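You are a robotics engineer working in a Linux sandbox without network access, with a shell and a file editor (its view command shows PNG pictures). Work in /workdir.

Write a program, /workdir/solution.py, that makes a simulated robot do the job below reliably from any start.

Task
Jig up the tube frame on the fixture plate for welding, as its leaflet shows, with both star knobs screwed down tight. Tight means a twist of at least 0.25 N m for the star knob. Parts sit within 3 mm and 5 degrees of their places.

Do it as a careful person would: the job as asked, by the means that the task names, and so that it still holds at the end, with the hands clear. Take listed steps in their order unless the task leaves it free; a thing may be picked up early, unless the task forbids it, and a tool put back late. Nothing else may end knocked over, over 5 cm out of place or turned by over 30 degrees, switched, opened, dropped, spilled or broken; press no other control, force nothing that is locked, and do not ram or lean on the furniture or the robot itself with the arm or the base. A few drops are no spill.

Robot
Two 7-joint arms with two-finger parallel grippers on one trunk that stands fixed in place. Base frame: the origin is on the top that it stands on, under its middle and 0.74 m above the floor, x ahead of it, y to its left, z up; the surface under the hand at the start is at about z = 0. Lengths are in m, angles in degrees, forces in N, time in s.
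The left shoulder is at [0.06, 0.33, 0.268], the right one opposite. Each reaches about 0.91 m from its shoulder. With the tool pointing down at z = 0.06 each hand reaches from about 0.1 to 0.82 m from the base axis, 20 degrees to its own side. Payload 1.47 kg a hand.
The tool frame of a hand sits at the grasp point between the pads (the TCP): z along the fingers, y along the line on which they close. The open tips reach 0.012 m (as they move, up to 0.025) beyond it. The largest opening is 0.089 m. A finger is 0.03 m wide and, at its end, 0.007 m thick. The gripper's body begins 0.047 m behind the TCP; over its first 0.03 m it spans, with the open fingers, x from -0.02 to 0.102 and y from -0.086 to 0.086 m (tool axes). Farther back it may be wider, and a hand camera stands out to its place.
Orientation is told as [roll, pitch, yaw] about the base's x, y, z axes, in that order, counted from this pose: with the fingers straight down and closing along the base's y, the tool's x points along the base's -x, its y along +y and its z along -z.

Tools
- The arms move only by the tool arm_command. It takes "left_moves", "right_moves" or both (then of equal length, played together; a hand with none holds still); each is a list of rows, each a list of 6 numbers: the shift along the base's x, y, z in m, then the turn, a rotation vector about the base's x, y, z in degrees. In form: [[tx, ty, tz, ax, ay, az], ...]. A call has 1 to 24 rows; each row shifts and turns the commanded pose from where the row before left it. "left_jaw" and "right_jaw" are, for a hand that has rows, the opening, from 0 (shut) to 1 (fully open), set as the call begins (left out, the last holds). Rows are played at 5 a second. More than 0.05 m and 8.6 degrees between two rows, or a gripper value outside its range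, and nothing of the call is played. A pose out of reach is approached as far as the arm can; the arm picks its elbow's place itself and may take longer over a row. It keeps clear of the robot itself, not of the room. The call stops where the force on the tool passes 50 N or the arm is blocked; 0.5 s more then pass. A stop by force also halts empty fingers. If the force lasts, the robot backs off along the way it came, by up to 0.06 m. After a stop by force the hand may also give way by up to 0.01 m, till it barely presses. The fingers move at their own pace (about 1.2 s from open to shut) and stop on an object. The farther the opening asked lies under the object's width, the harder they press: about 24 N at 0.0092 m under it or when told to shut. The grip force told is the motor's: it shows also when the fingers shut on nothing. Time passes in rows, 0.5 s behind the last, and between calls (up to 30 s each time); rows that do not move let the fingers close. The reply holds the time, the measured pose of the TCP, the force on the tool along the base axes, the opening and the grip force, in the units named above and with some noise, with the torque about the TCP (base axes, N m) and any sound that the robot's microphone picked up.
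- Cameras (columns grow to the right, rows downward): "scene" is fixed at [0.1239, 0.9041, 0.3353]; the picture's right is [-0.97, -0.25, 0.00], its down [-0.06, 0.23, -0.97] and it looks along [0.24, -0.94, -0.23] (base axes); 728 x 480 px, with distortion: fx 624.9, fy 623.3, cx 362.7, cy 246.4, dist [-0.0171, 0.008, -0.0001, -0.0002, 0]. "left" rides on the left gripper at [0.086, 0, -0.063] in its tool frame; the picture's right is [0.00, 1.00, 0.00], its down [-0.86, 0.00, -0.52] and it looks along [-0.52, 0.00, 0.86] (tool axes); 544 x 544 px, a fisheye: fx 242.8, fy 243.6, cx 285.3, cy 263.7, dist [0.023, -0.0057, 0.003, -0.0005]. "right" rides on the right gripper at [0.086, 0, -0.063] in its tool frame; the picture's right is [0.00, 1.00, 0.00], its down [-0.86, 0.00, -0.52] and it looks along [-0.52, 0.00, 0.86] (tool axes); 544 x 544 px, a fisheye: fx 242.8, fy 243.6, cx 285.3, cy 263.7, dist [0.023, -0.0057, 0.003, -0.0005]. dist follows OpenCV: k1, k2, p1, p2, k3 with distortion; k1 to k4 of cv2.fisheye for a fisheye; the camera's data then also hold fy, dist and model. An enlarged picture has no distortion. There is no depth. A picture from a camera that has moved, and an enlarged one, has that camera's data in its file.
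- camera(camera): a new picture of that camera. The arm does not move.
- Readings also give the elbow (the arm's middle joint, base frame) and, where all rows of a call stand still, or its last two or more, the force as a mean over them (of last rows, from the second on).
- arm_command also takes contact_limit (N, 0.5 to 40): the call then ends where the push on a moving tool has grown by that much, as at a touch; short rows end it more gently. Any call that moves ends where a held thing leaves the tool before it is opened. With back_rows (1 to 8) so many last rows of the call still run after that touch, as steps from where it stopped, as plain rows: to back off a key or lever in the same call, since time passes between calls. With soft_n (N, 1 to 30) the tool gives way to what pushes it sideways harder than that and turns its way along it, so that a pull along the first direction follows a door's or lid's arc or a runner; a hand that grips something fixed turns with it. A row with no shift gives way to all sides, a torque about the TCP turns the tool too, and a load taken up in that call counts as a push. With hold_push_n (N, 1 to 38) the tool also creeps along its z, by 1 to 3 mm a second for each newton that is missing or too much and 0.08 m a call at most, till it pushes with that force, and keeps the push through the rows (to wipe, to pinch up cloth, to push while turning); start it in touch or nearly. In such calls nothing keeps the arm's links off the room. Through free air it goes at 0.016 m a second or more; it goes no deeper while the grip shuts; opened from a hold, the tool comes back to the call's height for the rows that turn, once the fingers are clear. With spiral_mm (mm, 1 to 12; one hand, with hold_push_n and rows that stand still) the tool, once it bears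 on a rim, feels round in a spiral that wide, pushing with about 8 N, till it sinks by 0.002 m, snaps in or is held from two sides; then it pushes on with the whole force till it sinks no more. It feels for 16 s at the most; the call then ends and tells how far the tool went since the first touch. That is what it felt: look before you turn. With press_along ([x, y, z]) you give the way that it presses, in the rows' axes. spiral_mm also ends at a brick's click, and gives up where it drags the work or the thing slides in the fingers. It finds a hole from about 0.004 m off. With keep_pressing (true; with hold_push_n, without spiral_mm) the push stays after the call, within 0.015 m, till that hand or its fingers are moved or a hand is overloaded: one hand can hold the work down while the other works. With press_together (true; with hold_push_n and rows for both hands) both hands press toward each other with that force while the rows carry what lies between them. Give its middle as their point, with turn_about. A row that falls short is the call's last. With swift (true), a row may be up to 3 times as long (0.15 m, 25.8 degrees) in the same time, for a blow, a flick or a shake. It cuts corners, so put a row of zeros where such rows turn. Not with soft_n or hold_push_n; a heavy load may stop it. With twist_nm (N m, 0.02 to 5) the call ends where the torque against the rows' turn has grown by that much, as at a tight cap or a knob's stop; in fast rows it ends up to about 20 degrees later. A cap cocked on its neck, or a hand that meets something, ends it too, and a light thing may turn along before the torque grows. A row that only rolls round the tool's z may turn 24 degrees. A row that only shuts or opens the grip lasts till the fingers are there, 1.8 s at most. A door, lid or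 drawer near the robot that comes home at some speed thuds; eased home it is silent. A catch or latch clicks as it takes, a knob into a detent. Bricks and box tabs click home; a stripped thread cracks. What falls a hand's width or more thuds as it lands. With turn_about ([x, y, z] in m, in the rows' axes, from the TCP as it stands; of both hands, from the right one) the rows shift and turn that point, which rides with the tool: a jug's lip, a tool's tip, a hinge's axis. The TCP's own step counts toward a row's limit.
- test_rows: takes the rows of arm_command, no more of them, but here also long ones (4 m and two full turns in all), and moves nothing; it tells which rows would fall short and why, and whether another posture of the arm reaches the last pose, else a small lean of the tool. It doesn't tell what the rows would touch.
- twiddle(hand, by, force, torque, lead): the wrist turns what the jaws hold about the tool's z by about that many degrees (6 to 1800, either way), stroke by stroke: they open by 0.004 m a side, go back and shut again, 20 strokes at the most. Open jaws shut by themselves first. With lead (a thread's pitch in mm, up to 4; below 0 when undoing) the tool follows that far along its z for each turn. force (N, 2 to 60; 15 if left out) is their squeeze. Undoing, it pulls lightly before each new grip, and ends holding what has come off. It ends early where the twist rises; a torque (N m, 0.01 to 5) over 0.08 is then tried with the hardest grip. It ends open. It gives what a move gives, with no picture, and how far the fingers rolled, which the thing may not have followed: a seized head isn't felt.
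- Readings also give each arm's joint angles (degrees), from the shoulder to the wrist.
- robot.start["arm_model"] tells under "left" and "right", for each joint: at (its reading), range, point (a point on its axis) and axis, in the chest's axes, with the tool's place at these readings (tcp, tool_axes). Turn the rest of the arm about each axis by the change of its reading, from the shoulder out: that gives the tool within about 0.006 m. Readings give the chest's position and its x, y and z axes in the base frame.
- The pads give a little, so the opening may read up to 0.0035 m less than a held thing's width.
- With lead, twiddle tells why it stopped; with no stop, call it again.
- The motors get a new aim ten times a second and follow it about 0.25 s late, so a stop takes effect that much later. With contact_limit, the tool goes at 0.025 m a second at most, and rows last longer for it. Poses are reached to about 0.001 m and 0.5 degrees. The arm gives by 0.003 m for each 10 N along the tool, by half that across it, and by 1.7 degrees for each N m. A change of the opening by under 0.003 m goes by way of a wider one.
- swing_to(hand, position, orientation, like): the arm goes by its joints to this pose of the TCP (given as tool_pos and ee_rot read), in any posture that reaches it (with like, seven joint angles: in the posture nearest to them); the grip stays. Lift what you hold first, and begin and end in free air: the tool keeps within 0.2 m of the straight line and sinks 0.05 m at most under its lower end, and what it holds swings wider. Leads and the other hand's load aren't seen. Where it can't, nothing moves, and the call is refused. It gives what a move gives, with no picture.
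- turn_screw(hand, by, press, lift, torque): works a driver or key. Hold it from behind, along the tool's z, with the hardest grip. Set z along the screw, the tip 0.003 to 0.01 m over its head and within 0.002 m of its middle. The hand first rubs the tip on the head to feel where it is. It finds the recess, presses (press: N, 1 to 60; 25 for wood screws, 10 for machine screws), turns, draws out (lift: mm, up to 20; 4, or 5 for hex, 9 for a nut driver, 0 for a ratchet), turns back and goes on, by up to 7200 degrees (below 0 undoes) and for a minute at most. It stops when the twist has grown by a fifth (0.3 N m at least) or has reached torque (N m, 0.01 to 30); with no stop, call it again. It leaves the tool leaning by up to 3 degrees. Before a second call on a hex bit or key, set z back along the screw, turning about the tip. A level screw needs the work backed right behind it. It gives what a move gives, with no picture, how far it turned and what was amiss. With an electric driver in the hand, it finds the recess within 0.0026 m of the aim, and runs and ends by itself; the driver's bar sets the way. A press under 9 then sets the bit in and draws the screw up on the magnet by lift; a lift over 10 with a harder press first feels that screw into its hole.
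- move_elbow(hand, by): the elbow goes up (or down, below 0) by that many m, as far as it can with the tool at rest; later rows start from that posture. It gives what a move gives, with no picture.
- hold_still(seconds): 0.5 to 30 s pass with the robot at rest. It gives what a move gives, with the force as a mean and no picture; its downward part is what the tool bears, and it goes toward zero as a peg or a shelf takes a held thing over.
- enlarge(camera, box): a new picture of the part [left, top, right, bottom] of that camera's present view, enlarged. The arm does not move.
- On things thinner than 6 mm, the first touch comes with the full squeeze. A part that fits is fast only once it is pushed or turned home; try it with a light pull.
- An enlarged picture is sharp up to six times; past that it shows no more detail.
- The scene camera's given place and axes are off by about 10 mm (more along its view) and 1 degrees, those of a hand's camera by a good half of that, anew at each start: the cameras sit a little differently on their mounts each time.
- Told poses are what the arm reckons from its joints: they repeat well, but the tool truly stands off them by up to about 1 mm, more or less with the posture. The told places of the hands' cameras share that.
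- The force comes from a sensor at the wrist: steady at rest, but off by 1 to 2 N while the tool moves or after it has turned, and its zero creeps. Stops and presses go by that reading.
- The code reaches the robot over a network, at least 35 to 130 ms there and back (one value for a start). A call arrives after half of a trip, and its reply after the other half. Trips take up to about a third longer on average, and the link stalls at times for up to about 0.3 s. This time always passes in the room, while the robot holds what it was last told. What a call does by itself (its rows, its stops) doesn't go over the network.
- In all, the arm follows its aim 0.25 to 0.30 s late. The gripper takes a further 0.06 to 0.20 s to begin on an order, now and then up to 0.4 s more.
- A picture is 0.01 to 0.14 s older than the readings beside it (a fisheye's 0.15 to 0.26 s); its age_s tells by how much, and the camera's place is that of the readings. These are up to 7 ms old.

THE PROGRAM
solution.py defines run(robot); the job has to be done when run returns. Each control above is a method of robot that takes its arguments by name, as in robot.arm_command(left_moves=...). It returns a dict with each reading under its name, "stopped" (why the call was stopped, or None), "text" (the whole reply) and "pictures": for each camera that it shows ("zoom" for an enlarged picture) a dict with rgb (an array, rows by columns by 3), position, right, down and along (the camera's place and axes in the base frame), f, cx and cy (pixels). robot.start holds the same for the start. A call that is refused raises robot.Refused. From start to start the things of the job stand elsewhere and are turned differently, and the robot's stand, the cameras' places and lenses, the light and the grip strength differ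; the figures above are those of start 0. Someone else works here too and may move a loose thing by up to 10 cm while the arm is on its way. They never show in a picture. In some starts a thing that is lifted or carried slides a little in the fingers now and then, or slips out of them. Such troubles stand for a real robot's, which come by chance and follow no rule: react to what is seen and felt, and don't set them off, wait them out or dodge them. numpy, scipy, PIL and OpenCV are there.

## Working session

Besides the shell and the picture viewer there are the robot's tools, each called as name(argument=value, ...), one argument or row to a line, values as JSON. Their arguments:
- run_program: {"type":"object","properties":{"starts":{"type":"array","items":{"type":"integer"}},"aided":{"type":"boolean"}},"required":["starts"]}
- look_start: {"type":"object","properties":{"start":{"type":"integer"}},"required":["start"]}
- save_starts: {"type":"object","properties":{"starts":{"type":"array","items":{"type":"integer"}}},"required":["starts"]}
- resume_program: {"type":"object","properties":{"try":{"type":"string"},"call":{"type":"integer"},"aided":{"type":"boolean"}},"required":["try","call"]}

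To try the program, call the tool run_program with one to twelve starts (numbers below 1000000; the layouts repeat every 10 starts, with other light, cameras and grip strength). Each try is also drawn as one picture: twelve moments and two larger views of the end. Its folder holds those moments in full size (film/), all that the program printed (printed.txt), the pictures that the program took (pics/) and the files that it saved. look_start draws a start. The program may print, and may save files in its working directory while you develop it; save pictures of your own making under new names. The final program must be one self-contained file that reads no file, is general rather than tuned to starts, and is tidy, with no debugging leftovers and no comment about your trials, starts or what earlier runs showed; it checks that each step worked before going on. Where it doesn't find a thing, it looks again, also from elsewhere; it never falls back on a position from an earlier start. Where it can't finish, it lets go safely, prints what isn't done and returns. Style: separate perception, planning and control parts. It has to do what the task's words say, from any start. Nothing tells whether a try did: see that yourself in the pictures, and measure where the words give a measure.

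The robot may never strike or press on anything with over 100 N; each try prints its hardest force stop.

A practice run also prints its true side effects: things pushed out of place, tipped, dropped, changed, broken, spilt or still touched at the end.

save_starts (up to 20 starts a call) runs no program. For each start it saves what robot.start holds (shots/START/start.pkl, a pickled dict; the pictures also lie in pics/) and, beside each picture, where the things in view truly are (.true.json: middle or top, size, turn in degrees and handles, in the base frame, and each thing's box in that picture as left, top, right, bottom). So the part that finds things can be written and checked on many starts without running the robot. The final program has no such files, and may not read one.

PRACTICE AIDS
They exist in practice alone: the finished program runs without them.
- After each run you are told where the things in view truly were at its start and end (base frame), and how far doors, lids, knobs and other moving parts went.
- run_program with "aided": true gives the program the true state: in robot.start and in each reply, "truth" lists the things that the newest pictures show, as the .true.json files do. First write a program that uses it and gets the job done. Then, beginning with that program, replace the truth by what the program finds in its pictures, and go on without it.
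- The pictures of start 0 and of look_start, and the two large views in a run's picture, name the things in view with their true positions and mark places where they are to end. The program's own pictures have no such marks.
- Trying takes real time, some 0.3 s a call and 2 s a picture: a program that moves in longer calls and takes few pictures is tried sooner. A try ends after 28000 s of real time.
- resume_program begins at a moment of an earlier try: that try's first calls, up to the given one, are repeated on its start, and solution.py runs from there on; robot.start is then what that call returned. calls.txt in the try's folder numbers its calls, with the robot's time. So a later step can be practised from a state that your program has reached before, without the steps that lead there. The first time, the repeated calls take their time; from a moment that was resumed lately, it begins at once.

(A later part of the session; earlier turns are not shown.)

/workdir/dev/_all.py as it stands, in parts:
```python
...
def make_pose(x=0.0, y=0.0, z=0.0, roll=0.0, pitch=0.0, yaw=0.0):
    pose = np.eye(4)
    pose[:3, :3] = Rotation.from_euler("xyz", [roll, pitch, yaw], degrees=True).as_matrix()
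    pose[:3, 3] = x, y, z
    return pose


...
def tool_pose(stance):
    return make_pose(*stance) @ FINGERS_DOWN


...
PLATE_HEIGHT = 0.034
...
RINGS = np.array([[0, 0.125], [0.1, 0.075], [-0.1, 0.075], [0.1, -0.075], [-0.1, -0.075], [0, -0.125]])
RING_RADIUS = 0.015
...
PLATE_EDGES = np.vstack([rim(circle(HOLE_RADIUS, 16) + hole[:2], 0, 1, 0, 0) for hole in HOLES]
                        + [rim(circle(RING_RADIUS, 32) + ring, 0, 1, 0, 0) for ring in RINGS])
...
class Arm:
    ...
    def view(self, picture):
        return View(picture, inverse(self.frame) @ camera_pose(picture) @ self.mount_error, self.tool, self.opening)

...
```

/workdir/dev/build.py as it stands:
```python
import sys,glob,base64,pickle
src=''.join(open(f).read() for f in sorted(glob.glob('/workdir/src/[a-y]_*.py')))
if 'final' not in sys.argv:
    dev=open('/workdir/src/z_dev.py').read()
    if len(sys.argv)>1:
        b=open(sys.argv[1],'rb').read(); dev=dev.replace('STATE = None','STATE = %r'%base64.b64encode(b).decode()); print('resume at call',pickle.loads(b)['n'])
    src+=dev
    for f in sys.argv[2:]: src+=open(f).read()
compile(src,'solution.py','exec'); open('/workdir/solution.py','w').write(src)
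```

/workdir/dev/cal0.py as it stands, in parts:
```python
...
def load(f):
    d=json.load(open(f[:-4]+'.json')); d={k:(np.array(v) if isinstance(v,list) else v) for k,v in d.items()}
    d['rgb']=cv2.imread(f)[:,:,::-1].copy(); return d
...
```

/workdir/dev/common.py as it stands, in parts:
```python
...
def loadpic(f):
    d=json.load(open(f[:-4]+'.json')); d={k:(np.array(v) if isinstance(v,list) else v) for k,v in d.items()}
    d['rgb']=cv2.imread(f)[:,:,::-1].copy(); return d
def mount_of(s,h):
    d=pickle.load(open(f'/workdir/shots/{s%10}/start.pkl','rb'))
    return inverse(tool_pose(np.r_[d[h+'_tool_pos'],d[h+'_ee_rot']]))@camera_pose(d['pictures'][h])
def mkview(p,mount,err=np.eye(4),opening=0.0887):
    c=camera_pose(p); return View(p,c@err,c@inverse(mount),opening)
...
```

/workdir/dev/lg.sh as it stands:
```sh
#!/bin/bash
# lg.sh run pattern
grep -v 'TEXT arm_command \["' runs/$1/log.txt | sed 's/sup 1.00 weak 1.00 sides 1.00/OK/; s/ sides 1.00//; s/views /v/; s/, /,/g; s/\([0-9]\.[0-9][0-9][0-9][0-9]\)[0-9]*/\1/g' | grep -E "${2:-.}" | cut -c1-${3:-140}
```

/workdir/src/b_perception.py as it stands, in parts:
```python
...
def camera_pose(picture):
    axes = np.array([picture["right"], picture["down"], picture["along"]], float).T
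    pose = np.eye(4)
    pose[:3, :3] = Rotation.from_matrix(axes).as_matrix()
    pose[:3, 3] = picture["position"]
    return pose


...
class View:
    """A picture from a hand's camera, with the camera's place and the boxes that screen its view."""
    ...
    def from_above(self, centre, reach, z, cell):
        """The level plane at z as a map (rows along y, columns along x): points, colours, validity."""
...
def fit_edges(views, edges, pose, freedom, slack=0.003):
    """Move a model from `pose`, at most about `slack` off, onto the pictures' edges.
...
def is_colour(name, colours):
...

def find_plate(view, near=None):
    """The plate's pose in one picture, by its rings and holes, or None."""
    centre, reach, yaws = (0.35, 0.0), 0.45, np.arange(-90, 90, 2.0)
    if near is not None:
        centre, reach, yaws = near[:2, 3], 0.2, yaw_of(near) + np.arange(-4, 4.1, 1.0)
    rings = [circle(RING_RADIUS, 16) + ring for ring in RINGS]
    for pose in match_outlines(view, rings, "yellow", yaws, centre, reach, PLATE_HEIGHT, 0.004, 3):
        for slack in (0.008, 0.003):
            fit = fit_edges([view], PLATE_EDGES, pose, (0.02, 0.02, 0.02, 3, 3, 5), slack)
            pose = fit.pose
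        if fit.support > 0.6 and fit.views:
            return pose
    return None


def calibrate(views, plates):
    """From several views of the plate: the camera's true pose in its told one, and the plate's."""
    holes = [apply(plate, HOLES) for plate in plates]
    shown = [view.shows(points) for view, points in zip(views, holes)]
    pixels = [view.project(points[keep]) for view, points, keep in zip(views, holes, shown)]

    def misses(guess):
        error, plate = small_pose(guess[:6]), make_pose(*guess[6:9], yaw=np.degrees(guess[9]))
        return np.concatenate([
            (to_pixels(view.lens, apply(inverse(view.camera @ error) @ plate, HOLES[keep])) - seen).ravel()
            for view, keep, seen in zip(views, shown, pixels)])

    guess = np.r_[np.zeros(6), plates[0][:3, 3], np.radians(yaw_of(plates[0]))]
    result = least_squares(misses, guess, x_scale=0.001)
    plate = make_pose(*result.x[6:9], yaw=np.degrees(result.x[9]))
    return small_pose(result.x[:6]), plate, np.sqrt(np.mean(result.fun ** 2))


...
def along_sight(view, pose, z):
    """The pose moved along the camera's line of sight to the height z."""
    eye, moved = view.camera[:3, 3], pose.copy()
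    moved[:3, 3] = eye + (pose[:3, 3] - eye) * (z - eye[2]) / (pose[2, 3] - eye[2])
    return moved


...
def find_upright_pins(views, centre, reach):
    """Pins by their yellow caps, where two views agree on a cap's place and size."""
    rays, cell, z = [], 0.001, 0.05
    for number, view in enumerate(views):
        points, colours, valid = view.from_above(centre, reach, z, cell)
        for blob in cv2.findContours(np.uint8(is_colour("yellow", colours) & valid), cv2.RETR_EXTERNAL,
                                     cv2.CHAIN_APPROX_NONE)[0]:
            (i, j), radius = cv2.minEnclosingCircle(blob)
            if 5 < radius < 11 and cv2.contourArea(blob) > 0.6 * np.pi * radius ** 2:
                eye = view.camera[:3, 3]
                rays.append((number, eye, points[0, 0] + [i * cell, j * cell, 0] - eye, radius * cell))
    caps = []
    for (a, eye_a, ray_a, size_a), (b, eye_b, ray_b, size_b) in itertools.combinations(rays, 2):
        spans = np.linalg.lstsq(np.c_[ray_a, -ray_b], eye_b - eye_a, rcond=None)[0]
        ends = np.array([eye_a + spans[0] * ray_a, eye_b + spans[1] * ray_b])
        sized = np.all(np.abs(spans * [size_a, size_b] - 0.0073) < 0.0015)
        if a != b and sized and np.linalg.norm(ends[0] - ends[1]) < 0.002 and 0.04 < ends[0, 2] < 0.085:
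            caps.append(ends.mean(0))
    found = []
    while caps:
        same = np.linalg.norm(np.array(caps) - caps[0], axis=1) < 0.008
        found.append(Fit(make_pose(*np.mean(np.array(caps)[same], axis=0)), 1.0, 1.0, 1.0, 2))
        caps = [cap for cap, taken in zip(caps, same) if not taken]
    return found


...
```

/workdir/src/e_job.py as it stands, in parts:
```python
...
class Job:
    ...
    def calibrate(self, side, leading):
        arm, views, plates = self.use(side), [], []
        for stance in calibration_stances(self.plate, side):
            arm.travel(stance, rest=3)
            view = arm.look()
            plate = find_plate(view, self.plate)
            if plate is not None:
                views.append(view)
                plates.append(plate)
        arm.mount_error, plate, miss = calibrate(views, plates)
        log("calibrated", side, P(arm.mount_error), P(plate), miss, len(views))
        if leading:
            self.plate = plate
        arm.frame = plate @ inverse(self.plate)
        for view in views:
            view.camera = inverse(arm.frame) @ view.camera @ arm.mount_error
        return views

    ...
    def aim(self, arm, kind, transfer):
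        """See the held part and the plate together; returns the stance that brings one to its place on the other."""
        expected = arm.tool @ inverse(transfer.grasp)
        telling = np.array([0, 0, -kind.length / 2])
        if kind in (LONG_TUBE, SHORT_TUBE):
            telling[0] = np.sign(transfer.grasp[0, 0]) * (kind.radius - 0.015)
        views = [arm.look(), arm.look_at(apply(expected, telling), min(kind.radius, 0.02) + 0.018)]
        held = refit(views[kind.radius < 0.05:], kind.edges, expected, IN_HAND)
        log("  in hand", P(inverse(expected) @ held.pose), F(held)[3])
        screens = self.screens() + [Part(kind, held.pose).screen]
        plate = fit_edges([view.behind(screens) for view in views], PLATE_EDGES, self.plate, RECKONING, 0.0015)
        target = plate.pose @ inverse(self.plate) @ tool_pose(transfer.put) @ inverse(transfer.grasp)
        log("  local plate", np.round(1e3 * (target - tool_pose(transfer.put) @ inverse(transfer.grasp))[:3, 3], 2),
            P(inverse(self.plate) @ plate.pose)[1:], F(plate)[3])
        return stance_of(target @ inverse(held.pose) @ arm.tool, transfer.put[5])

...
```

```bash
cd /workdir && python3 - <<'E'
s=open('src/b_perception.py').read()
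a=s.index('def find_plate('); b=s.index('def calibrate(')
s=s[:a]+'''def yellow_discs(view, centre, reach, z, cell):
    """Round yellow patches on the level plane at z: (middle, radius)."""
    points, colours, valid = view.from_above(centre, reach, z, cell)
    patches = cv2.findContours(np.uint8(is_colour("yellow", colours) & valid), cv2.RETR_EXTERNAL, cv2.CHAIN_APPROX_NONE)
    for patch in patches[0]:
        (i, j), radius = cv2.minEnclosingCircle(patch)
        if cv2.contourArea(patch) > 0.6 * np.pi * radius ** 2:
            yield points[0, 0] + [i * cell, j * cell, 0], radius * cell


def find_plate(view):
    """The plate's pose in one picture, by its rings and holes, or None."""
    discs = yellow_discs(view, view.camera[:2, 3], 0.5, PLATE_HEIGHT, 0.0015)
    seen = np.array([complex(*middle[:2]) for middle, radius in discs if abs(radius - RING_RADIUS) < 0.004])
    rings, matches = RINGS @ [1, 1j], []
    for (a, b), (p, q) in itertools.product(itertools.permutations(seen, 2), itertools.combinations(rings, 2)):
        turn = (b - a) / (q - p)
        if abs(abs(turn) - 1) < 0.12 and turn.real > 0:
            gaps = np.abs(a + turn * (rings[:, None] - p) - seen).min(1)
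            matches.append((np.minimum(gaps, 0.015).sum(), a - turn * p, turn))
    for _, middle, turn in sorted(matches, key=lambda match: match[0])[:6]:
        pose = make_pose(middle.real, middle.imag, PLATE_HEIGHT, yaw=np.angle(turn, deg=True))
        pose = along_sight(view, pose, view.camera[2, 3] + (PLATE_HEIGHT - view.camera[2, 3]) / abs(turn))
        for slack in (0.006, 0.003):
            fit = fit_edges([view], PLATE_EDGES, pose, (0.02, 0.02, 0.02, 3, 3, 5), slack)
            pose = fit.pose
        if fit.support > 0.6 and fit.views:
            return pose
    return None


'''+s[b:]
a=s.index('    rays, cell, z = [], 0.001, 0.05'); b=s.index('    caps = []\n')
s=s[:a]+'''    rays = [(number, view.camera[:3, 3], middle - view.camera[:3, 3], radius) for number, view in enumerate(views)
            for middle, radius in yellow_discs(view, centre, reach, 0.05, 0.001) if 0.005 < radius < 0.011]
'''+s[b:]
open('src/b_perception.py','w').write(s)
s=open('src/e_job.py').read()
s=s.replace('find_plate(view, self.plate)','find_plate(view)').replace('views[kind.radius < 0.05:]','views if kind.radius > 0.05 else views[1:]')
open('src/e_job.py','w').write(s)
E
cat > dev/t6.py <<'E'
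exec(open('/workdir/dev/common.py').read())
for run in sorted(glob.glob('runs/013*')+glob.glob('runs/012*')):
    s=int(run.split('start')[1]); out=[]
    for h in ('left','right'):
        m=mount_of(s,h)
        for f in sorted(glob.glob(f'{run}/pics/*_{h}.png'))[:5]:
            t=time.time(); p=find_plate(mkview(loadpic(f),m))
            out.append('-' if p is None else '%d,%d,%d'%tuple(p[:3,3]*1e3))
    print(s,out,round(time.time()-t,2))
for d in sorted(glob.glob('shots/*')):
    st=pickle.load(open(d+'/start.pkl','rb')); out=[]
    for h in ('left','right'):
        tool=tool_pose(np.r_[st[h+'_tool_pos'],st[h+'_ee_rot']]); p=st['pictures'][h]
        p=find_plate(View(p,camera_pose(p),tool,0.0887)); out.append('-' if p is None else '%d,%d,%d'%tuple(p[:3,3]*1e3))
    print(d,out)
E
python3 dev/t6.py
```

```text
1 ['323,15,29', '323,15,28', '324,17,28', '325,13,27', '323,15,29', '323,17,32', '323,16,32', '328,16,31', '327,17,31', '328,12,31'] 0.24
2 ['331,11,36', '331,12,36', '331,19,36', '331,20,36', '324,20,36', '332,19,34', '331,18,31', '331,9,33', '331,9,31', '322,11,33'] 0.21
5 ['329,119,30', '328,119,30', '323,120,31', '323,118,30', '322,114,31', '321,114,37', '323,113,38', '325,120,35', '325,119,38', '332,116,35'] 0.21
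0 ['316,19,37', '319,19,41', '324,7,38', '324,9,41', '336,14,38', '319,12,40', '324,12,40', '325,20,39', '325,17,40', '333,17,39'] 0.22
3 ['319,9,43', '322,12,46', '328,5,43', '328,9,46', '335,15,43', '334,17,31', '330,15,29', '327,9,30', '327,11,29', '321,13,31'] 0.2
4 ['333,8,33', '330,8,31', '331,22,32', '332,20,31', '319,21,32', '333,14,18', '323,13,14', '325,10,16', '325,18,15', '322,16,16'] 0.24
5 ['329,119,30', '328,119,30', '323,120,31', '324,118,30', '323,114,31', '321,114,37', '323,113,38', '325,120,35', '325,119,38', '332,116,35'] 0.22
7 ['320,7,34', '323,6,36', '335,10,34', '336,11,35', '332,23,34', '327,17,37', '328,17,37', '330,14,38', '329,12,36', '326,11,38'] 0.31
9 ['332,9,34', '330,10,32', '330,19,34', '329,18,32', '320,18,34', '324,26,33', '324,23,31', '336,17,32', '335,17,31', '328,6,32'] 0.33
shots/0 ['316,19,37', '319,12,40']
shots/1 ['323,15,29', '323,17,32']
shots/2 ['331,11,36', '332,19,34']
shots/3 ['319,9,43', '334,17,31']
shots/4 ['333,8,33', '333,14,18']
shots/5 ['329,119,30', '321,114,37']
shots/6 ['315,13,35', '331,10,22']
shots/7 ['320,7,34', '327,17,37']
shots/8 ['331,12,30', '326,18,26']
shots/9 ['332,9,34', '324,26,33']
```

```bash
cd /workdir && python3 dev/build.py
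```

```text
(no output)
```

run_program(
  starts=[0,4,5,7],
  aided=true,
)

```text
start 0: the program ran to its end; ended at 842 s after 479 calls; force stops 0; side effects: none; picture: runs/014_start0/film.png
truly, at the start (base frame, m): stop pin middle [0.227, -0.19, 0.029], turned -90.0 degrees; stop pin middle [0.227, -0.242, 0.029], turned -90.0 degrees; stop pin middle [0.227, -0.294, 0.029], turned -90.0 degrees; stop pin middle [0.279, -0.19, 0.029], turned -90.0 degrees; stop pin middle [0.279, -0.242, 0.029], turned -90.0 degrees; stop pin middle [0.279, -0.294, 0.029], turned -90.0 degrees; long tube middle [0.309, 0.207, 0.01], turned 7.0 degrees; short tube middle [0.27, 0.313, 0.01], turned 0.0 degrees; corner gusset middle [0.373, -0.202, 0.016], turned -90.0 degrees; clamp bar middle [0.441, -0.27, 0.006], turned -1.0 degrees; clamp washer middle [0.334, -0.21, 0.014], turned -90.0 degrees; long tube middle [0.304, 0.26, 0.01], turned -1.0 degrees; short tube middle [0.292, 0.354, 0.01], turned 0.0 degrees; corner gusset middle [0.373, -0.282, 0.016], turned -90.0 degrees; clamp bar middle [0.498, -0.279, 0.006], turned 8.0 degrees; clamp washer middle [0.334, -0.266, 0.014], turned -92.0 degrees
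truly, at the end (base frame, m): stop pin middle [0.427, 0.09, 0.039], turned -89.0 degrees; stop pin middle [0.427, -0.06, 0.039], turned -89.0 degrees; stop pin middle [0.226, -0.294, 0.029], turned -84.0 degrees; stop pin middle [0.327, 0.14, 0.039], turned -90.0 degrees; stop pin middle [0.227, 0.09, 0.039], turned -90.0 degrees; stop pin middle [0.227, -0.06, 0.039], turned -87.0 degrees; long tube middle [0.405, 0.016, 0.044], turned 90.0 degrees; short tube middle [0.327, -0.089, 0.044], turned 0.0 degrees; corner gusset middle [0.377, -0.062, 0.038], turned 45.0 degrees; clamp bar middle [0.327, 0.065, 0.054], turned -90.0 degrees; clamp washer middle [0.327, 0.065, 0.062], turned -90.0 degrees; long tube middle [0.304, 0.26, 0.01], turned -1.0 degrees; short tube middle [0.283, 0.303, 0.01], turned -1.0 degrees; corner gusset middle [0.275, 0.093, 0.038], turned -135.0 degrees; clamp bar middle [0.327, -0.034, 0.051], turned 90.0 degrees; clamp washer middle [0.327, -0.035, 0.059], turned -98.0 degrees

start 4: the program ran to its end; ended at 886 s after 454 calls; force stops 0; side effects: none; picture: runs/014_start4/film.png
truly, at the start (base frame, m): stop pin middle [0.227, -0.19, 0.029], turned -90.0 degrees; stop pin middle [0.227, -0.242, 0.029], turned -90.0 degrees; stop pin middle [0.227, -0.294, 0.029], turned -90.0 degrees; stop pin middle [0.279, -0.19, 0.029], turned -90.0 degrees; stop pin middle [0.279, -0.242, 0.029], turned -90.0 degrees; stop pin middle [0.279, -0.294, 0.029], turned -90.0 degrees; long tube middle [0.334, 0.208, 0.01], turned 6.0 degrees; short tube middle [0.352, 0.312, 0.01], turned -1.0 degrees; corner gusset middle [0.373, -0.202, 0.016], turned -90.0 degrees; clamp bar middle [0.442, -0.257, 0.006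], turned 0.0 degrees; clamp washer middle [0.334, -0.21, 0.014], turned -90.0 degrees; long tube middle [0.312, 0.261, 0.01], turned 1.0 degrees; short tube middle [0.302, 0.359, 0.01], turned -4.0 degrees; corner gusset middle [0.373, -0.282, 0.016], turned -90.0 degrees; clamp bar middle [0.494, -0.233, 0.006], turned -2.0 degrees; clamp washer middle [0.334, -0.272, 0.014], turned -90.0 degrees
truly, at the end (base frame, m): stop pin middle [0.427, 0.09, 0.039], turned -90.0 degrees; stop pin middle [0.427, -0.06, 0.039], turned -89.0 degrees; stop pin middle [0.327, -0.11, 0.039], turned -89.0 degrees; stop pin middle [0.327, 0.14, 0.039], turned -90.0 degrees; stop pin middle [0.227, 0.09, 0.039], turned -90.0 degrees; stop pin middle [0.227, -0.06, 0.039], turned -89.0 degrees; long tube middle [0.249, 0.015, 0.044], turned -90.0 degrees; short tube middle [0.327, -0.088, 0.044], turned -2.0 degrees; corner gusset middle [0.377, -0.06, 0.038], turned 45.0 degrees; clamp bar middle [0.327, 0.066, 0.06], turned 90.0 degrees; clamp washer middle [0.327, 0.064, 0.068], turned -90.0 degrees; long tube middle [0.405, 0.014, 0.044], turned 90.0 degrees; short tube middle [0.326, 0.118, 0.044], turned 178.0 degrees; corner gusset middle [0.277, 0.091, 0.038], turned -135.0 degrees; clamp bar middle [0.326, -0.034, 0.06], turned -90.0 degrees; clamp washer middle [0.328, -0.034, 0.068], turned -90.0 degrees

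start 5: the program ran to its end; ended at 894 s after 459 calls; force stops 0; side effects: none; picture: runs/014_start5/film.png
truly, at the start (base frame, m): stop pin middle [0.227, -0.09, 0.029], turned -90.0 degrees; stop pin middle [0.227, -0.142, 0.029], turned -90.0 degrees; stop pin middle [0.227, -0.194, 0.029], turned -90.0 degrees; stop pin middle [0.279, -0.09, 0.029], turned -90.0 degrees; stop pin middle [0.279, -0.142, 0.029], turned -90.0 degrees; stop pin middle [0.279, -0.194, 0.029], turned -90.0 degrees; long tube middle [0.295, 0.309, 0.01], turned 0.0 degrees; short tube middle [0.307, 0.401, 0.01], turned -1.0 degrees; corner gusset middle [0.373, -0.102, 0.016], turned -90.0 degrees; clamp bar middle [0.45, -0.2, 0.006], turned -2.0 degrees; clamp washer middle [0.334, -0.11, 0.014], turned -90.0 degrees; long tube middle [0.317, 0.358, 0.01], turned 0.0 degrees; short tube middle [0.165, 0.463, 0.01], turned -2.0 degrees; corner gusset middle [0.373, -0.182, 0.016], turned -90.0 degrees; clamp bar middle [0.509, -0.119, 0.006], turned 0.0 degrees; clamp washer middle [0.334, -0.172, 0.014], turned -90.0 degrees
truly, at the end (base frame, m): stop pin middle [0.427, 0.19, 0.039], turned -90.0 degrees; stop pin middle [0.427, 0.04, 0.039], turned -90.0 degrees; stop pin middle [0.327, -0.01, 0.039], turned -90.0 degrees; stop pin middle [0.327, 0.24, 0.039], turned -91.0 degrees; stop pin middle [0.227, 0.19, 0.039], turned -90.0 degrees; stop pin middle [0.227, 0.04, 0.039], turned -85.0 degrees; long tube middle [0.405, 0.114, 0.044], turned 90.0 degrees; short tube middle [0.327, 0.012, 0.044], turned 0.0 degrees; corner gusset middle [0.377, 0.04, 0.038], turned 45.0 degrees; clamp bar middle [0.327, 0.065, 0.052], turned -90.0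 degrees; clamp washer middle [0.327, 0.165, 0.062], turned -90.0 degrees; long tube middle [0.317, 0.358, 0.01], turned 0.0 degrees; short tube middle [0.328, 0.218, 0.044], turned 179.0 degrees; corner gusset middle [0.273, 0.191, 0.038], turned -136.0 degrees; clamp bar middle [0.327, 0.165, 0.054], turned 90.0 degrees; clamp washer middle [0.327, 0.065, 0.06], turned -90.0 degrees

start 7: the program ran to its end; ended at 701 s after 334 calls; force stops 0; side effects: none; picture: runs/014_start7/film.png
truly, at the start (base frame, m): stop pin middle [0.227, -0.19, 0.029], turned -90.0 degrees; stop pin middle [0.227, -0.242, 0.029], turned -90.0 degrees; stop pin middle [0.227, -0.294, 0.029], turned -90.0 degrees; stop pin middle [0.279, -0.19, 0.029], turned -90.0 degrees; stop pin middle [0.279, -0.242, 0.029], turned -90.0 degrees; stop pin middle [0.279, -0.294, 0.029], turned -90.0 degrees; long tube middle [0.191, 0.193, 0.01], turned 0.0 degrees; short tube middle [0.246, 0.31, 0.01], turned -5.0 degrees; corner gusset middle [0.373, -0.202, 0.016], turned -90.0 degrees; clamp bar middle [0.444, -0.257, 0.006], turned 1.0 degrees; clamp washer middle [0.334, -0.21, 0.014], turned -90.0 degrees; long tube middle [0.282, 0.258, 0.01], turned -4.0 degrees; short tube middle [0.306, 0.359, 0.01], turned -1.0 degrees; corner gusset middle [0.373, -0.282, 0.016], turned -90.0 degrees; clamp bar middle [0.505, -0.294, 0.006], turned 0.0 degrees; clamp washer middle [0.334, -0.272, 0.014], turned -90.0 degrees
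truly, at the end (base frame, m): stop pin middle [0.427, 0.09, 0.039], turned -89.0 degrees; stop pin middle [0.427, -0.06, 0.039], turned -85.0 degrees; stop pin middle [0.327, -0.11, 0.039], turned -89.0 degrees; stop pin middle [0.327, 0.14, 0.039], turned -90.0 degrees; stop pin middle [0.227, 0.09, 0.039], turned -90.0 degrees; stop pin middle [0.227, -0.06, 0.039], turned -90.0 degrees; long tube middle [0.25, 0.015, 0.044], turned -90.0 degrees; short tube middle [0.326, -0.088, 0.044], turned 0.0 degrees; corner gusset middle [0.373, -0.202, 0.016], turned -90.0 degrees; clamp bar middle [0.444, -0.257, 0.006], turned 1.0 degrees; clamp washer middle [0.334, -0.21, 0.014], turned -90.0 degrees; long tube middle [0.405, 0.015, 0.044], turned 90.0 degrees; short tube middle [0.327, 0.118, 0.044], turned -180.0 degrees; corner gusset middle [0.373, -0.282, 0.016], turned -90.0 degrees; clamp bar middle [0.505, -0.294, 0.006], turned 0.0 degrees; clamp washer middle [0.334, -0.272, 0.014], turned -90.0 degrees
```

```bash
cd /workdir; dev/lg.sh 014_start4 "." 170 | sed -n 1,200p
```

```text
9 16 calibrated left ([4.88,-1.45,-5.37],-0.19,0.79) ([325.84,15.41,35.76],0.01,0.0) 0.0589 4
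18 29 survey left [('ube',310,261,21),('ube',351,312,21),('ube',301,360,21),('nob',521,313,21),('ube',333,208,21),('nob',489,144,21)]
27 70 calibrated right ([4.05,4.61,-19.46],-0.47,0.48) ([327.79,15.14,35.24],0.11,0.0) 0.1793 4
36 83 survey right [('pin',278,-189,53),('pin',226,-189,53),('pin',278,-241,53),('pin',226,-242,52),('pin',278,-293,53),('pin',226,-294,53),('set',372,-282,22),('set',372
36 83 STEP 0 stop pin
37 83 plan stop pin [278.2,-189.4,56.8,0.0,0.0,0.0] [325.8,140.4,66.9,0.0,0.0,0.0] clear [11.0,20.0] 0
39 104   before grasp ([-0.49,0.52,0.28],-0.0,0.0) OK v1 0.031
43 109   down [0.1,-0.3,-0.5,-0.2,0.0,-0.3] False [-0.3  0.5  0. ]
48 116   in hand ([-0.49,0.65,0.67],0.0,0.28) OK v1
48 116   local plate [-0.32  0.54 -0.75] (0.0,0.16) sup 0.95 weak 0.95 v1
53 121   lowered [[0.2,-0.3],[-1.0,0.4],[0.6,0.4],[0.2,-0.6]] [-0.1,-0.0,0.2,-0.0,-0.1,-0.4] False [ 0.  -0.1  0.2]
56 125   inspect ([-0.16,0.74,-0.19],0.0,0.0) OK v1
56 125 STEP 1 stop pin
57 125 plan stop pin [226.3,-189.4,56.4,0.0,0.0,0.0] [425.8,90.4,66.9,0.0,0.0,0.0] clear [11.3,20.0] 0
59 128   before grasp ([-0.1,0.26,0.6],-0.0,0.0) OK v1 0.031
63 132   down [0.1,-0.8,0.3,0.3,0.0,-0.2] False [ 0.3 -0.5 -0.4]
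68 140   in hand ([-1.4,0.53,-0.49],-0.0,0.26) OK v1
68 140   local plate [-0.42  0.   -1.43] (-0.05,0.12) sup 0.96 weak 0.96 v1
73 145   lowered [[-0.7,0.5],[0.4,-0.4],[-0.2,0.3],[0.3,0.1]] [0.2,0.1,0.1,0.3,-0.2,0.1] False [0.4 0.2 1.5]
76 148   inspect ([-0.51,0.16,-0.31],0.0,0.0) OK v1
76 148 STEP 2 stop pin
77 148 plan stop pin [278.1,-241.5,56.8,0.0,0.0,0.0] [225.8,90.4,66.9,0.0,0.0,0.0] clear [11.0,20.0] 0
79 152   before grasp ([0.01,0.2,0.42],-0.0,0.0) OK v1 0.031
83 156   down [-0.0,0.1,-0.2,-0.2,-0.4,0.1] False [-0.2  0.5  0. ]
88 163   in hand ([-0.37,0.62,0.65],-0.0,0.17) OK v1
88 163   local plate [-0.43  0.81  0.04] (0.01,0.15) sup 0.97 weak 0.97 v1
93 168   lowered [[-0.3,0.7],[0.1,-0.5],[0.2,0.6],[-0.8,-0.2]] [0.0,-0.2,-0.0,-0.1,0.0,0.2] False [-2.5  0.4  1.8]
96 171   inspect ([-0.28,0.61,0.03],-0.0,0.0) OK v1
96 171 STEP 3 stop pin
97 171 plan stop pin [226.2,-241.7,56.2,0.0,0.0,0.0] [425.9,-59.6,66.9,0.0,0.0,0.0] clear [11.0,20.0] 0
99 175   before grasp ([0.2,0.16,0.69],-0.0,0.0) OK v1 0.031
103 179   down [-0.1,0.0,0.4,-0.1,0.1,-0.2] False [-0.5  0.4 -0.1]
108 186   in hand ([-0.84,0.44,-0.07],-0.0,0.38) OK v1
108 186   local plate [-0.43  0.53  0.41] (-0.01,0.1) sup 0.93 weak 0.93 v0
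113 191   lowered [[-0.1,-0.9],[0.3,0.8],[-0.8,-0.1],[1.2,-0.9]] [-0.3,0.6,0.3,0.0,-0.1,0.3] False [ 0.6 -1.7  1. ]
116 194   inspect ([-0.57,1.12,0.47],-0.0,0.0) OK v1
116 194 STEP 4 stop pin
117 194 plan stop pin [278.1,-293.5,56.7,0.0,0.0,0.0] [225.9,-59.6,66.9,0.0,0.0,0.0] clear [20.0,20.0] 0
119 198   before grasp ([0.07,-0.04,0.57],-0.0,0.0) OK v1 0.031
123 202   down [0.4,-0.8,-0.3,-0.3,0.2,-0.0] False [-0.5 -0.1 -0.1]
128 208   in hand ([-1.07,0.62,0.45],0.0,0.43) OK v1
128 208   local plate [-0.16  0.79  0.44] (0.03,0.08) sup 0.97 weak 0.97 v0
133 213   lowered [[-0.6,0.2],[0.3,-0.5],[-0.4,0.1],[1.0,0.3]] [0.0,0.5,15.7,-0.1,-0.0,-0.1] True [-0.6  0.  -1.6]
134 231 TEXT arm_command ['the right tool went since the first touch: [0.0,0.0,-0.0001]']
134 231   pushed home [-0.1,0.3,-0.4,0.0,0.1,0.2] [ 0.3 -3.9  6.5] None
137 235   inspect ([-0.08,1.01,0.17],-0.0,0.0) OK v1
137 235 STEP 5 stop pin
138 235 plan stop pin [226.2,-293.7,56.6,0.0,0.0,-30.0] [325.9,-109.6,66.9,0.0,0.0,-30.0] clear [20.0,20.0] 0
140 238   before grasp ([-0.1,-0.25,0.65],-0.0,0.0) OK v1 0.031
144 242   down [0.9,-0.6,0.2,-0.3,-0.2,0.1] False [0.4 0.2 0. ]
149 249   in hand ([-1.45,0.74,0.13],0.0,0.28) OK v1
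149 249   local plate [0.11 0.6  0.88] (-0.03,0.12) sup 0.98 weak 0.98 v0
154 255   lowered [[0.2,-0.3],[-0.4,0.2],[0.4,-0.5],[-0.3,0.4]] [0.2,0.2,0.4,0.0,-0.2,0.1] True [-0.5 -0.3  0.6]
157 258   inspect ([0.67,0.48,0.49],-0.0,0.0) OK v1
157 258 STEP 6 long tube
159 261 plan long tube [333.0,208.1,29.3,-0.0,-0.0,6.3] [248.3,15.4,63.8,0.0,0.0,270.0] clear [6.3,20.0] 0
161 264   before grasp ([0.19,0.43,0.24],-0.0,0.0) OK v1 0.026
165 268   down [-0.6,0.3,0.2,0.0,0.2,-0.0] False [ 0.1  0.1 -0.2]
171 281   in hand ([0.81,-1.0,-0.66],0.03,0.03) sup 0.97 weak 0.93 v2
171 281   local plate [0.21 0.18 0.17] (-0.0,0.04) OK v0
179 288   lowered [[0.7,0.4],[-0.2,-0.6],[-0.7,0.0],[0.5,0.4],[0.2,-0.2],[-0.2,-0.5],[-0.0,0.0]] [0.2,0.0,-0.2,-0.2,-0.1,-0.2] False [ 0.8  0.2 -0.5]
182 291   inspect ([-0.48,0.23,0.14],-0.19,0.0) OK v1
182 291 STEP 7 long tube
183 291 plan long tube [310.5,260.7,29.1,-0.0,0.0,180.9] [403.3,15.4,63.8,0.0,0.0,270.0] clear [15.8,20.0] 0
185 296   before grasp ([0.5,0.53,0.08],-0.02,0.0) OK v1 0.026
189 300   down [0.5,-0.7,0.3,0.0,0.1,0.2] False [-0.1 -0.3  0. ]
195 309   in hand ([1.45,0.86,-0.24],0.05,0.5) sup 0.95 weak 0.86 v2
195 309   local plate [0.26 0.27 0.15] (0.02,0.05) OK v0
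203 316   lowered [[0.1,0.4],[-0.5,-0.8],[0.8,0.4],[-1.0,0.4],[0.3,-0.7],[0.1,0.6],[-0.3,0.0]] [0.1,-0.4,-0.3,0.0,-0.2,0.0] False [-1.3  0.2 -0.9]
206 319   inspect ([-0.29,-0.3,0.21],-0.03,0.0) OK v1
206 319 STEP 8 short tube
207 319 plan short tube [315.1,312.7,29.0,-0.0,0.0,178.4] [289.9,-87.1,63.8,0.0,0.0,180.0] clear [9.8,8.9] 0
209 324   before grasp ([0.12,0.19,0.13],-0.01,0.0) OK v1 0.026
213 328   down [0.1,-0.2,0.1,-0.1,0.3,0.5] False [ 0.  -0.3  0. ]
218 335   in hand ([0.13,0.55,-0.02],-0.1,0.3) sup 0.98 weak 0.90 v2
218 335   local plate [-0.04  0.1  -0.03] (0.03,0.11) sup 0.99 weak 0.99 v0
226 343   lowered [[0.1,-0.5],[0.1,-0.4],[0.0,0.7],[-0.2,-0.7],[-0.5,0.9],[-0.2,-0.8],[0.7,0.0]] [-0.1,0.0,-0.2,-0.1,-0.2,-0.1] False [0.2 0.  0.1]
229 346   inspect ([-0.0,-0.08,-0.03],-0.14,0.0) sup 0.97 weak 0.94 sides 0.50 v1
229 346 STEP 9 short tube
230 346 plan short tube [337.0,357.4,28.9,-0.0,0.0,176.4] [289.8,117.9,63.8,0.0,0.0,0.0] clear [20.0,8.3] 0
232 351   before grasp ([0.15,-0.04,0.27],-0.01,0.0) sup 0.99 weak 0.97 v1 0.026
236 355   down [-0.3,-0.4,-0.6,-0.1,-0.1,-0.1] False [ 0.1 -0.2  0.1]
242 366   in hand ([2.59,-0.7,1.53],0.15,0.11) sup 0.96 weak 0.93 v1
242 366   local plate [-0.03  0.21  0.44] (0.02,0.06) OK v0
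250 374   lowered [[0.3,-0.5],[-0.6,0.6],[0.2,-0.0],[0.4,-0.3],[-1.0,0.3],[0.6,0.4],[0.3,-0.3]] [-0.5,0.1,-0.1,0.2,-0.0,0.0] True [ 0.5 -0.2  0.1]
253 377   inspect ([-0.0,-0.4,0.12],-0.1,0.0) sup 1.00 weak 1.00 sides 0.50 v1
253 377 STEP 10 corner gusset
255 380 plan corner gusset [372.1,-201.4,39.5,0.0,0.0,-89.9] [363.7,-47.5,61.3,0.0,0.0,45.0] clear [1.0,-0.7] 0
257 384   before grasp ([-0.55,-0.23,-0.22],0.04,0.0) OK v1 0.0358
261 388   down [0.0,-0.2,0.2,0.4,0.2,0.1] False [-0.5 -0.3  0.2]
267 397   in hand ([-0.4,-0.49,-0.14],0.06,0.39) sup 1.00 weak 1.00 sides 0.83 v1
267 397   local plate [-0.03  0.65  1.28] (-0.11,0.23) OK v0
272 402   lowered [[-0.1,-0.4],[0.2,-0.2],[-0.8,0.5],[0.6,-0.5]] [0.0,0.9,-0.3,-0.1,0.1,-0.0] False [ 0.7  0.  -1.2]
275 405   inspect ([-0.9,-0.98,0.68],0.0,0.0) OK v1
281 410   behind [-0.3,-0.1,-0.4,0.0,0.4,-0.2] False [ 0.1  0.2 -0.2]
282 413   pushed [-2.1,2.0,0.4,0.3,-0.1,0.4] True [-1.2  0.1  0.3]
284 415   inspect ([-0.63,0.64,0.09],-0.15,0.0) sup 0.98 weak 0.97 sides 0.33 v0
284 415 STEP 11 corner gusset
285 415 plan corner gusset [372.1,-281.5,39.7,0.0,0.0,-89.9] [288.0,78.3,61.3,0.0,0.0,-135.0] clear [1.0,-0.7] 0
287 421   before grasp ([-0.56,-0.17,-0.19],-0.06,0.0) OK v1 0.0358
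291 424   down [-0.5,-0.6,0.4,-0.1,-0.0,0.3] False [0.1 0.  0. ]
296 431   in hand ([-0.02,-0.61,-0.38],-0.11,0.33) sup 1.00 weak 1.00 sides 0.83 v1
296 431   local plate [-0.34 -0.09 -0.47] (-0.05,0.13) sup 0.99 weak 0.99 v0
301 436   lowered [[0.4,-0.2],[-0.6,0.6],[0.2,-0.1],[-0.4,0.7]] [0.2,-0.9,-0.6,-0.0,0.1,0.1] False [-0.2  0.2 -0.7]
304 440   inspect ([-0.08,-0.5,-1.14],0.29,0.0) OK v1
310 445   behind [0.5,-0.2,0.6,-0.2,0.2,-0.0] False [ 0.2 -0.4 -0.1]
311 447   pushed [1.2,-1.6,-0.9,0.2,-0.3,0.1] True [ 1.2 -0.1 -0.1]
313 450   inspect ([6.21,0.9,-0.42],0.04,0.01) sup 0.65 weak 0.00 sides 0.67 v1
313 450 STEP 12 clamp bar
314 450 plan clamp bar [440.8,-256.6,29.8,0.0,0.0,-89.9] [325.8,65.4,82.6,0.0,0.0,0.0] clear [9.2,9.5] 0
316 454   before grasp ([-0.33,0.05,-0.09],-0.16,0.0) OK v1 0.031
320 458   down [-1.1,-0.3,1.1,0.1,0.3,0.2] False [-0.1 -0.3  0.2]
326 466   in hand ([0.13,0.88,-0.95],-0.1,0.14) sup 0.99 weak 0.97 sides 0.80 v1
326 466   local plate [0.2  1.13 1.22] (-0.02,0.16) OK v0
331 471   lowered [[-0.1,0.5],[0.3,-0.2],[-0.7,0.4],[0.7,-0.3]] [1.5,-0.1,24.6,0.2,0.2,-0.2] True [ 0.  -0.1 -3.1]
332 476 TEXT arm_command ['the right tool went since the first touch: [-0.002,0.0001,-0.0244]']
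332 476   pushed home [-0.6,0.4,0.3,0.1,-0.1,-0.1] [-0.4 -0.3 -2.6] stopped in row 6 (right hand): it sank and bears again,or is held from two sides; the commanded pose i
335 479   inspect ([-0.24,1.45,0.57],-0.17,0.0) sup 1.00 weak 1.00 sides 0.80 v1
335 479 STEP 13 clamp bar
336 479 plan clamp bar [492.0,-232.6,30.2,0.0,0.0,-91.9] [325.8,-34.6,82.6,0.0,0.0,-180.0] clear [20.0,9.5] 0
338 484   before grasp ([-0.5,0.57,-0.4],-0.07,0.0) OK v1 0.031
342 488   down [-0.1,0.3,-0.2,0.1,-0.0,0.0] False [0.5 0.4 0.2]
347 495   in hand ([-0.36,0.1,-2.35],-0.12,0.16) sup 0.97 weak 0.85 v1
347 495   local plate [-0.27  0.24  0.09] (0.03,0.06) sup 0.99 weak 0.99 v0
352 500   lowered [[-0.6,0.3],[0.1,-0.7],[0.5,0.2],[-0.2,0.2]] [-0.5,0.2,-0.2,0.0,0.1,-0.2] False [ 0.7  0.5 -2.4]
355 504   inspect ([-0.44,1.07,0.25],-0.19,0.0) sup 0.94 weak 0.83 sides 0.80 v1
355 504 STEP 14 clamp washer
356 504 plan clamp washer [333.2,-209.5,38.6,0.0,-0.0,-180.0] [325.8,65.4,92.7,0.0,0.0,-180.0] clear [20.0,0.0] 0
358 506   before grasp ([0.85,0.15,0.25],-0.0,0.0) OK v1 0.03
362 510   down [0.5,-0.9,-0.1,-0.0,-0.1,-0.0] False [-0.3 -0.1 -0.2]
367 516   in hand ([0.66,0.04,-0.05],-0.0,0.36) OK v1
367 516   local plate [-0.61 -0.08 -0.36] (0.01,0.11) sup 0.98 weak 0.98 v0
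372 521   lowered [[0.2,-0.2],[0.1,-0.1],[-0.3,0.7],[0.1,0.2]] [0.5,-0.4,-0.4,0.1,-0.2,0.2] True [0.2 0.  0.5]
375 524   inspect ([-0.2,-0.84,-0.26],0.0,0.0) sup 0.94 weak 0.70 v1
375 524 STEP 15 clamp washer
376 524 plan clamp washer [333.2,-271.6,38.2,0.0,0.0,-180.0] [325.8,-34.6,92.7,0.0,0.0,-180.0] clear [20.0,0.4] 0
378 528   before grasp ([1.06,0.45,0.37],-0.0,0.0) OK v1 0.03
382 532   down [0.0,0.3,-0.1,0.2,0.2,0.1] False [-0.2  0.  -0.1]
387 537   in hand ([0.24,0.3,0.44],0.0,0.03) OK v1
387 537   local plate [-0.66  0.14  0.09] (0.01,0.07) sup 0.98 weak 0.98 v0
392 543   lowered [[-0.6,-0.6],[0.3,0.2],[0.1,0.1],[-0.2,0.3]] [-0.2,0.3,-0.7,0.1,-0.1,0.1] True [-0.1 -0.5  0.7]
395 546   inspect ([-0.05,0.5,-0.06],0.0,0.0) sup 0.94 weak 0.70 v1
395 546 STEP 16 star knob
397 551 plan star knob [489.4,143.2,30.1,-0.0,-0.0,5.6] [324.9,65.2,100.8,0.0,0.0,282.9] clear [19.8,15.0] 0
399 555   before grasp ([-0.54,-0.82,-0.01],-0.11,0.0) sup 0.95 weak 0.86 v1 0.044
403 559   down [-0.2,-0.2,-0.4,-0.2,-0.1,-0.4] False [-0.1 -0.3  0.3]
409 572   in hand ([-0.18,1.7,1.28],0.7,0.2) sup 0.96 weak 0.86 v1
409 572   local plate [0.02 0.58 0.4 ] (0.02,0.22) sup 0.98 weak 0.98 v0
414 576   lowered [[0.1,-0.2],[-0.4,0.3],[0.5,-0.6],[-0.3,0.4]] [0.1,-0.7,7.7,0.0,0.0,0.3] True [0.1 0.1 0.5]
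416 586   started [-0.7,-0.4,-1.5,-0.3,0.0,-300.1] None [-2.2  0.4  6.9] [ 0.07 -0.1   0.1 ]
417 587   pull [-0.8,-0.3,-1.5,-0.3,-0.1,-300.2] True [ 1.6 -4.7 -1.8]
419 654 TEXT twiddle ['fingers rolled: 950.0','strokes: 6']
420 715 TEXT twiddle ['fingers rolled: 607.0','strokes: 6','stopped: the twist at the wrist rose to the torque asked for']
420 715   twiddled [0.2,-1.6,-1.2,0.2,0.3,-198.4] the twist at the wrist rose to the torque asked for [-0.11  0.06 -0.07]
422 718   twist (array([-0.33, 0.18,-0.05]),0.0386) [0.0,0.0,0.0,0.0,0.0,-0.9] stopped in row 3 (left hand): the torque grew by the amount asked; the commanded pose is no
425 721   inspect ([-0.43,0.19,-0.31],25.59,0.0) sup 0.94 weak 0.71 v1
425 721 STEP 17 star knob
426 721 plan star knob [520.9,314.1,30.3,0.0,0.0,178.5] [324.9,-34.8,100.8,0.0,0.0,282.9] clear [20.0,15.0] 0
428 726   before grasp ([0.21,-0.02,0.09],-0.13,0.0) OK v1 0.044
432 729   down [0.6,-1.2,-0.4,0.1,-0.0,-0.3] False [0.  0.2 0. ]
438 739   in hand ([1.21,1.56,1.07],-0.34,0.24) sup 0.97 weak 0.86 v1
438 739   local plate [0.1  0.05 0.21] (-0.01,0.04) OK v0
443 744   lowered [[-0.3,-0.5],[0.1,0.7],[-0.6,-0.5],[1.0,-0.1]] [0.2,-0.2,7.9,-0.1,-0.2,0.1] True [-0.4 -0.5  0. ]
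445 753   started [0.5,0.7,-1.5,-0.3,0.0,-300.1] None [-0.5 -0.6  5.1] [0.15 0.04 0.09]
446 754   pull [0.5,0.6,-1.4,-0.3,0.0,-300.0] True [ 0.7 -0.8  0.4]
448 820 TEXT twiddle ['fingers rolled: 910.0','strokes: 6']
449 880 TEXT twiddle ['fingers rolled: 652.0','strokes: 6','stopped: the twist at the wrist rose to the torque asked for']
449 880   twiddled [0.1,0.3,-1.2,0.2,0.3,-199.8] the twist at the wrist rose to the torque asked for [-0.08 -0.01 -0.06]
451 883   twist (array([-0.15, 0.16,-0.22]),0.0386) [0.0,0.1,-0.1,0.0,0.0,-0.7] stopped in row 3 (left hand): the torque grew by the amount asked; the commanded pose is n
454 886   inspect ([-0.19,0.48,-0.79],20.42,0.0) sup 0.96 weak 0.79 v1
```

```bash
cd /workdir && for s in 0 5 7; do echo == $s; dev/lg.sh 014_start$s "MISHAP|MOVE|DROP|TRUTH|survey|Trace|Error|pushed home|STEP" 330 | grep -B1 -v STEP | grep -v '^--'; done
```

```text
== 0
18 28 survey left [('ube',305,261,21),('ube',309,208,21),('ube',270,315,21),('ube',292,355,21),('nob',483,325,21),('nob',484,191,21)]
36 81 survey right [('pin',279,-188,52),('pin',227,-188,53),('pin',279,-240,52),('pin',227,-240,53),('pin',227,-292,52),('pin',279,-292,52),('set',373,-200,21),('bar',498,-277,13),('her',334,-264,16),('set',373,-280,21),('bar',441,-268,13),('her',334,-208,17),('her',372,-518,15)]
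136 211 STEP 5 stop pin
146 222 MOVE [227.8,-292.3,121.7,0.2,-0.5,-30.1] [326.9,-108.1,97.3,0.0,0.0,-30.0] [-0.1 -0.4  0.4] [  66.4 -100.1  -54.6  174.7  -56.   103.   -88. ]
146 222 MISHAP the right arm did not get through: stopped in row 4 (right hand): the held thing left the tool; the commanded pose is now the measured one
148 223 DROP at [226.4,-291.5,181.2,0.1,-0.5,-30.0]
166 252 survey right [('pin',227,-292,53),('bar',441,-268,13),('bar',498,-277,13),('set',373,-280,21),('set',373,-200,21),('her',334,-264,17),('her',334,-208,17),('her',373,-518,14)]
167 252 TRUTH [('stop pin',[0.427,0.09,0.039],-90.0,0),('stop pin',[0.427,-0.06,0.039],-90.0,0),('stop pin',[0.226,-0.294,0.029],-84.0,0),('stop pin',[0.327,0.14,0.039],-90.0,0),('stop pin',[0.227,0.09,0.039],-90.0,0),('stop pin',[0.227,-0.06,0.039],-87.0,0)]
167 252 STEP 6 long tube
178 281 MOVE [301.5,184.7,131.9,-0.3,0.2,6.3] [249.4,16.9,101.1,0.0,0.0,270.0] [ 0.   0.6 -0.9] [  55.2  -33.   -25.7  161.2  -17.4   50.4 -129.2]
178 281 MISHAP the left arm did not get through: stopped in row 7 (left hand): the held thing left the tool; the commanded pose is now the measured one
180 282 DROP at [301.6,184.8,191.0,-0.2,0.2,6.4]
198 310 survey left [('ube',304,261,22),('ube',308,208,21),('ube',270,315,22),('ube',292,355,22),('nob',484,191,21),('nob',482,325,21)]
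199 310 TRUTH [('long tube',[0.308,0.206,0.01],5.0,0),('long tube',[0.304,0.26,0.01],-1.0,0)]
245 384 STEP 9 short tube
255 397 MOVE [307.1,226.0,131.2,-0.5,-0.1,164.1] [290.9,119.4,101.1,0.0,0.0,-0.0] [ 0.2  0.2 -0.2] [ 41.9 -35.4 -20.1 163.6 -15.4  51.3  19.3]
255 397 MISHAP the left arm did not get through: stopped in row 12 (left hand): the held thing left the tool; the commanded pose is now the measured one
257 399 DROP at [306.8,226.8,191.0,-0.5,-0.1,164.2]
275 430 survey left [('ube',305,261,21),('ube',283,305,21),('nob',484,191,21),('nob',483,325,21)]
276 430 TRUTH [('short tube',[0.327,-0.088,0.044],0.0,0),('short tube',[0.283,0.303,0.01],-1.0,0)]
447 776 STEP 17 star knob
457 790 MOVE [466.9,291.6,133.5,0.0,0.1,221.2] [325.9,-33.3,122.2,0.0,0.0,282.9] [-0.1 -0.9 -0.5] [  2.1  -3.8   3.3 138.1   0.2  45.6  46.4]
457 790 MISHAP the left arm did not get through: stopped in row 7 (left hand): the held thing left the tool; the commanded pose is now the measured one
459 791 DROP at [467.3,294.2,194.0,0.0,0.1,221.5]
478 824 survey left [('ube',304,261,21),('ube',283,305,21),('nob',473,335,21)]
479 824 TRUTH []
== 5
18 28 survey left [('ube',316,359,22),('ube',294,310,22),('ube',307,402,22),('nob',521,388,20),('nob',499,222,20)]
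36 81 survey right [('pin',279,-88,52),('pin',227,-88,53),('pin',279,-140,52),('pin',227,-140,52),('pin',279,-192,52),('pin',227,-192,52),('bar',509,-117,13),('bar',449,-198,13),('set',373,-100,21),('her',334,-170,16),('set',373,-180,21),('her',334,-108,17),('her',372,-417,14),('her',432,-412,4)]
156 231 STEP 6 long tube
167 245 MOVE [281.0,255.2,130.4,0.3,0.1,0.3] [249.0,116.8,100.8,0.0,0.0,270.0] [-0.5 -0.1 -0.3] [  60.3  -56.5  -44.   167.1  -39.4   66.4 -129.1]
167 245 MISHAP the left arm did not get through: stopped in row 8 (left hand): the held thing left the tool; the commanded pose is now the measured one
169 247 DROP at [281.5,256.1,190.7,0.3,0.0,0.3]
187 275 survey left [('ube',316,359,22),('ube',294,301,21),('ube',307,402,22),('ube',164,464,22),('nob',521,388,20),('nob',499,222,20)]
188 275 TRUTH [('long tube',[0.295,0.299,0.01],0.0,0),('long tube',[0.317,0.358,0.01],0.0,0)]
235 348 STEP 9 short tube
255 377   pushed home [0.3,-2.4,6.7,0.7,-2.0,0.5] [-0.1 -0.3  0.1] stopped in row 6 (left hand): it sank and bears again,or is held from two sides; the commanded pose is now the measured one
255 377 MISHAP the short tube did not go down into its place
379 520 STEP 15 clamp washer
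397 540   pushed home [-0.5,-0.6,-7.7,-0.3,0.7,0.1] [0.2 0.1 0.6] stopped in row 6 (right hand): it sank and bears again,or is held from two sides; the commanded pose is now the measured one
== 7
18 28 survey left [('ube',283,258,20),('ube',192,193,20),('ube',247,310,20),('ube',306,359,20),('nob',536,287,20),('nob',439,236,20)]
36 79 survey right [('pin',280,-189,51),('pin',228,-190,51),('pin',280,-241,51),('pin',228,-242,51),('pin',229,-294,51),('pin',281,-294,51),('set',374,-201,19),('bar',445,-257,11),('bar',506,-293,12),('set',375,-281,19),('her',335,-209,16),('her',335,-271,16),('her',374,-518,14)]
252 350 STEP 10 corner gusset
253 352 MOVE [326.0,265.0,203.5,0.6,0.1,0.9] [360.0,415.5,280.0,0.0,0.0,0.0] [ 0.2  0.  -0.1] [ 175.4   40.7 -163.2  154.4   11.3   65.7 -175.5]
253 352 MISHAP the left arm did not get through: None
256 355 STEP 11 corner gusset
257 356 MOVE [329.5,275.1,265.0,0.8,0.2,1.4] [360.0,415.5,280.0,0.0,0.0,0.0] [ 0.3  0.  -0.1] [ 175.3   41.7 -167.   145.1    8.    76.3 -175.4]
257 356 MISHAP the left arm did not get through: None
260 358 STEP 12 clamp bar
261 359 MOVE [331.6,283.0,322.6,1.3,0.1,1.9] [360.0,415.5,280.0,0.0,0.0,0.0] [ 0.2  0.  -0.2] [ 175.3   40.8 -169.4  135.5    5.7   85.  -175.2]
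261 359 MISHAP the left arm did not get through: None
264 362 STEP 13 clamp bar
265 363 MOVE [333.9,291.4,375.1,1.4,0.4,2.2] [360.0,415.5,280.0,0.0,0.0,0.0] [ 0.2  0.3 -0.2] [ 174.1   38.1 -170.5  125.2    4.5   93.  -175.9]
265 363 MISHAP the left arm did not get through: None
268 365 STEP 14 clamp washer
269 366 MOVE [335.2,296.4,427.2,1.4,0.3,2.7] [360.0,415.5,280.0,0.0,0.0,0.0] [ 0.2  0.1 -0.1] [ 174.4   34.6 -171.8  114.3    3.3  100.4 -175.6]
269 366 MISHAP the left arm did not get through: None
272 369 STEP 15 clamp washer
273 370 MOVE [336.8,302.0,475.4,1.4,0.3,2.7] [360.0,415.5,280.0,0.0,0.0,0.0] [ 0.1  0.3 -0.3] [ 173.9   30.3 -172.4  102.8    2.6  107.7 -176.1]
273 370 MISHAP the left arm did not get through: None
```

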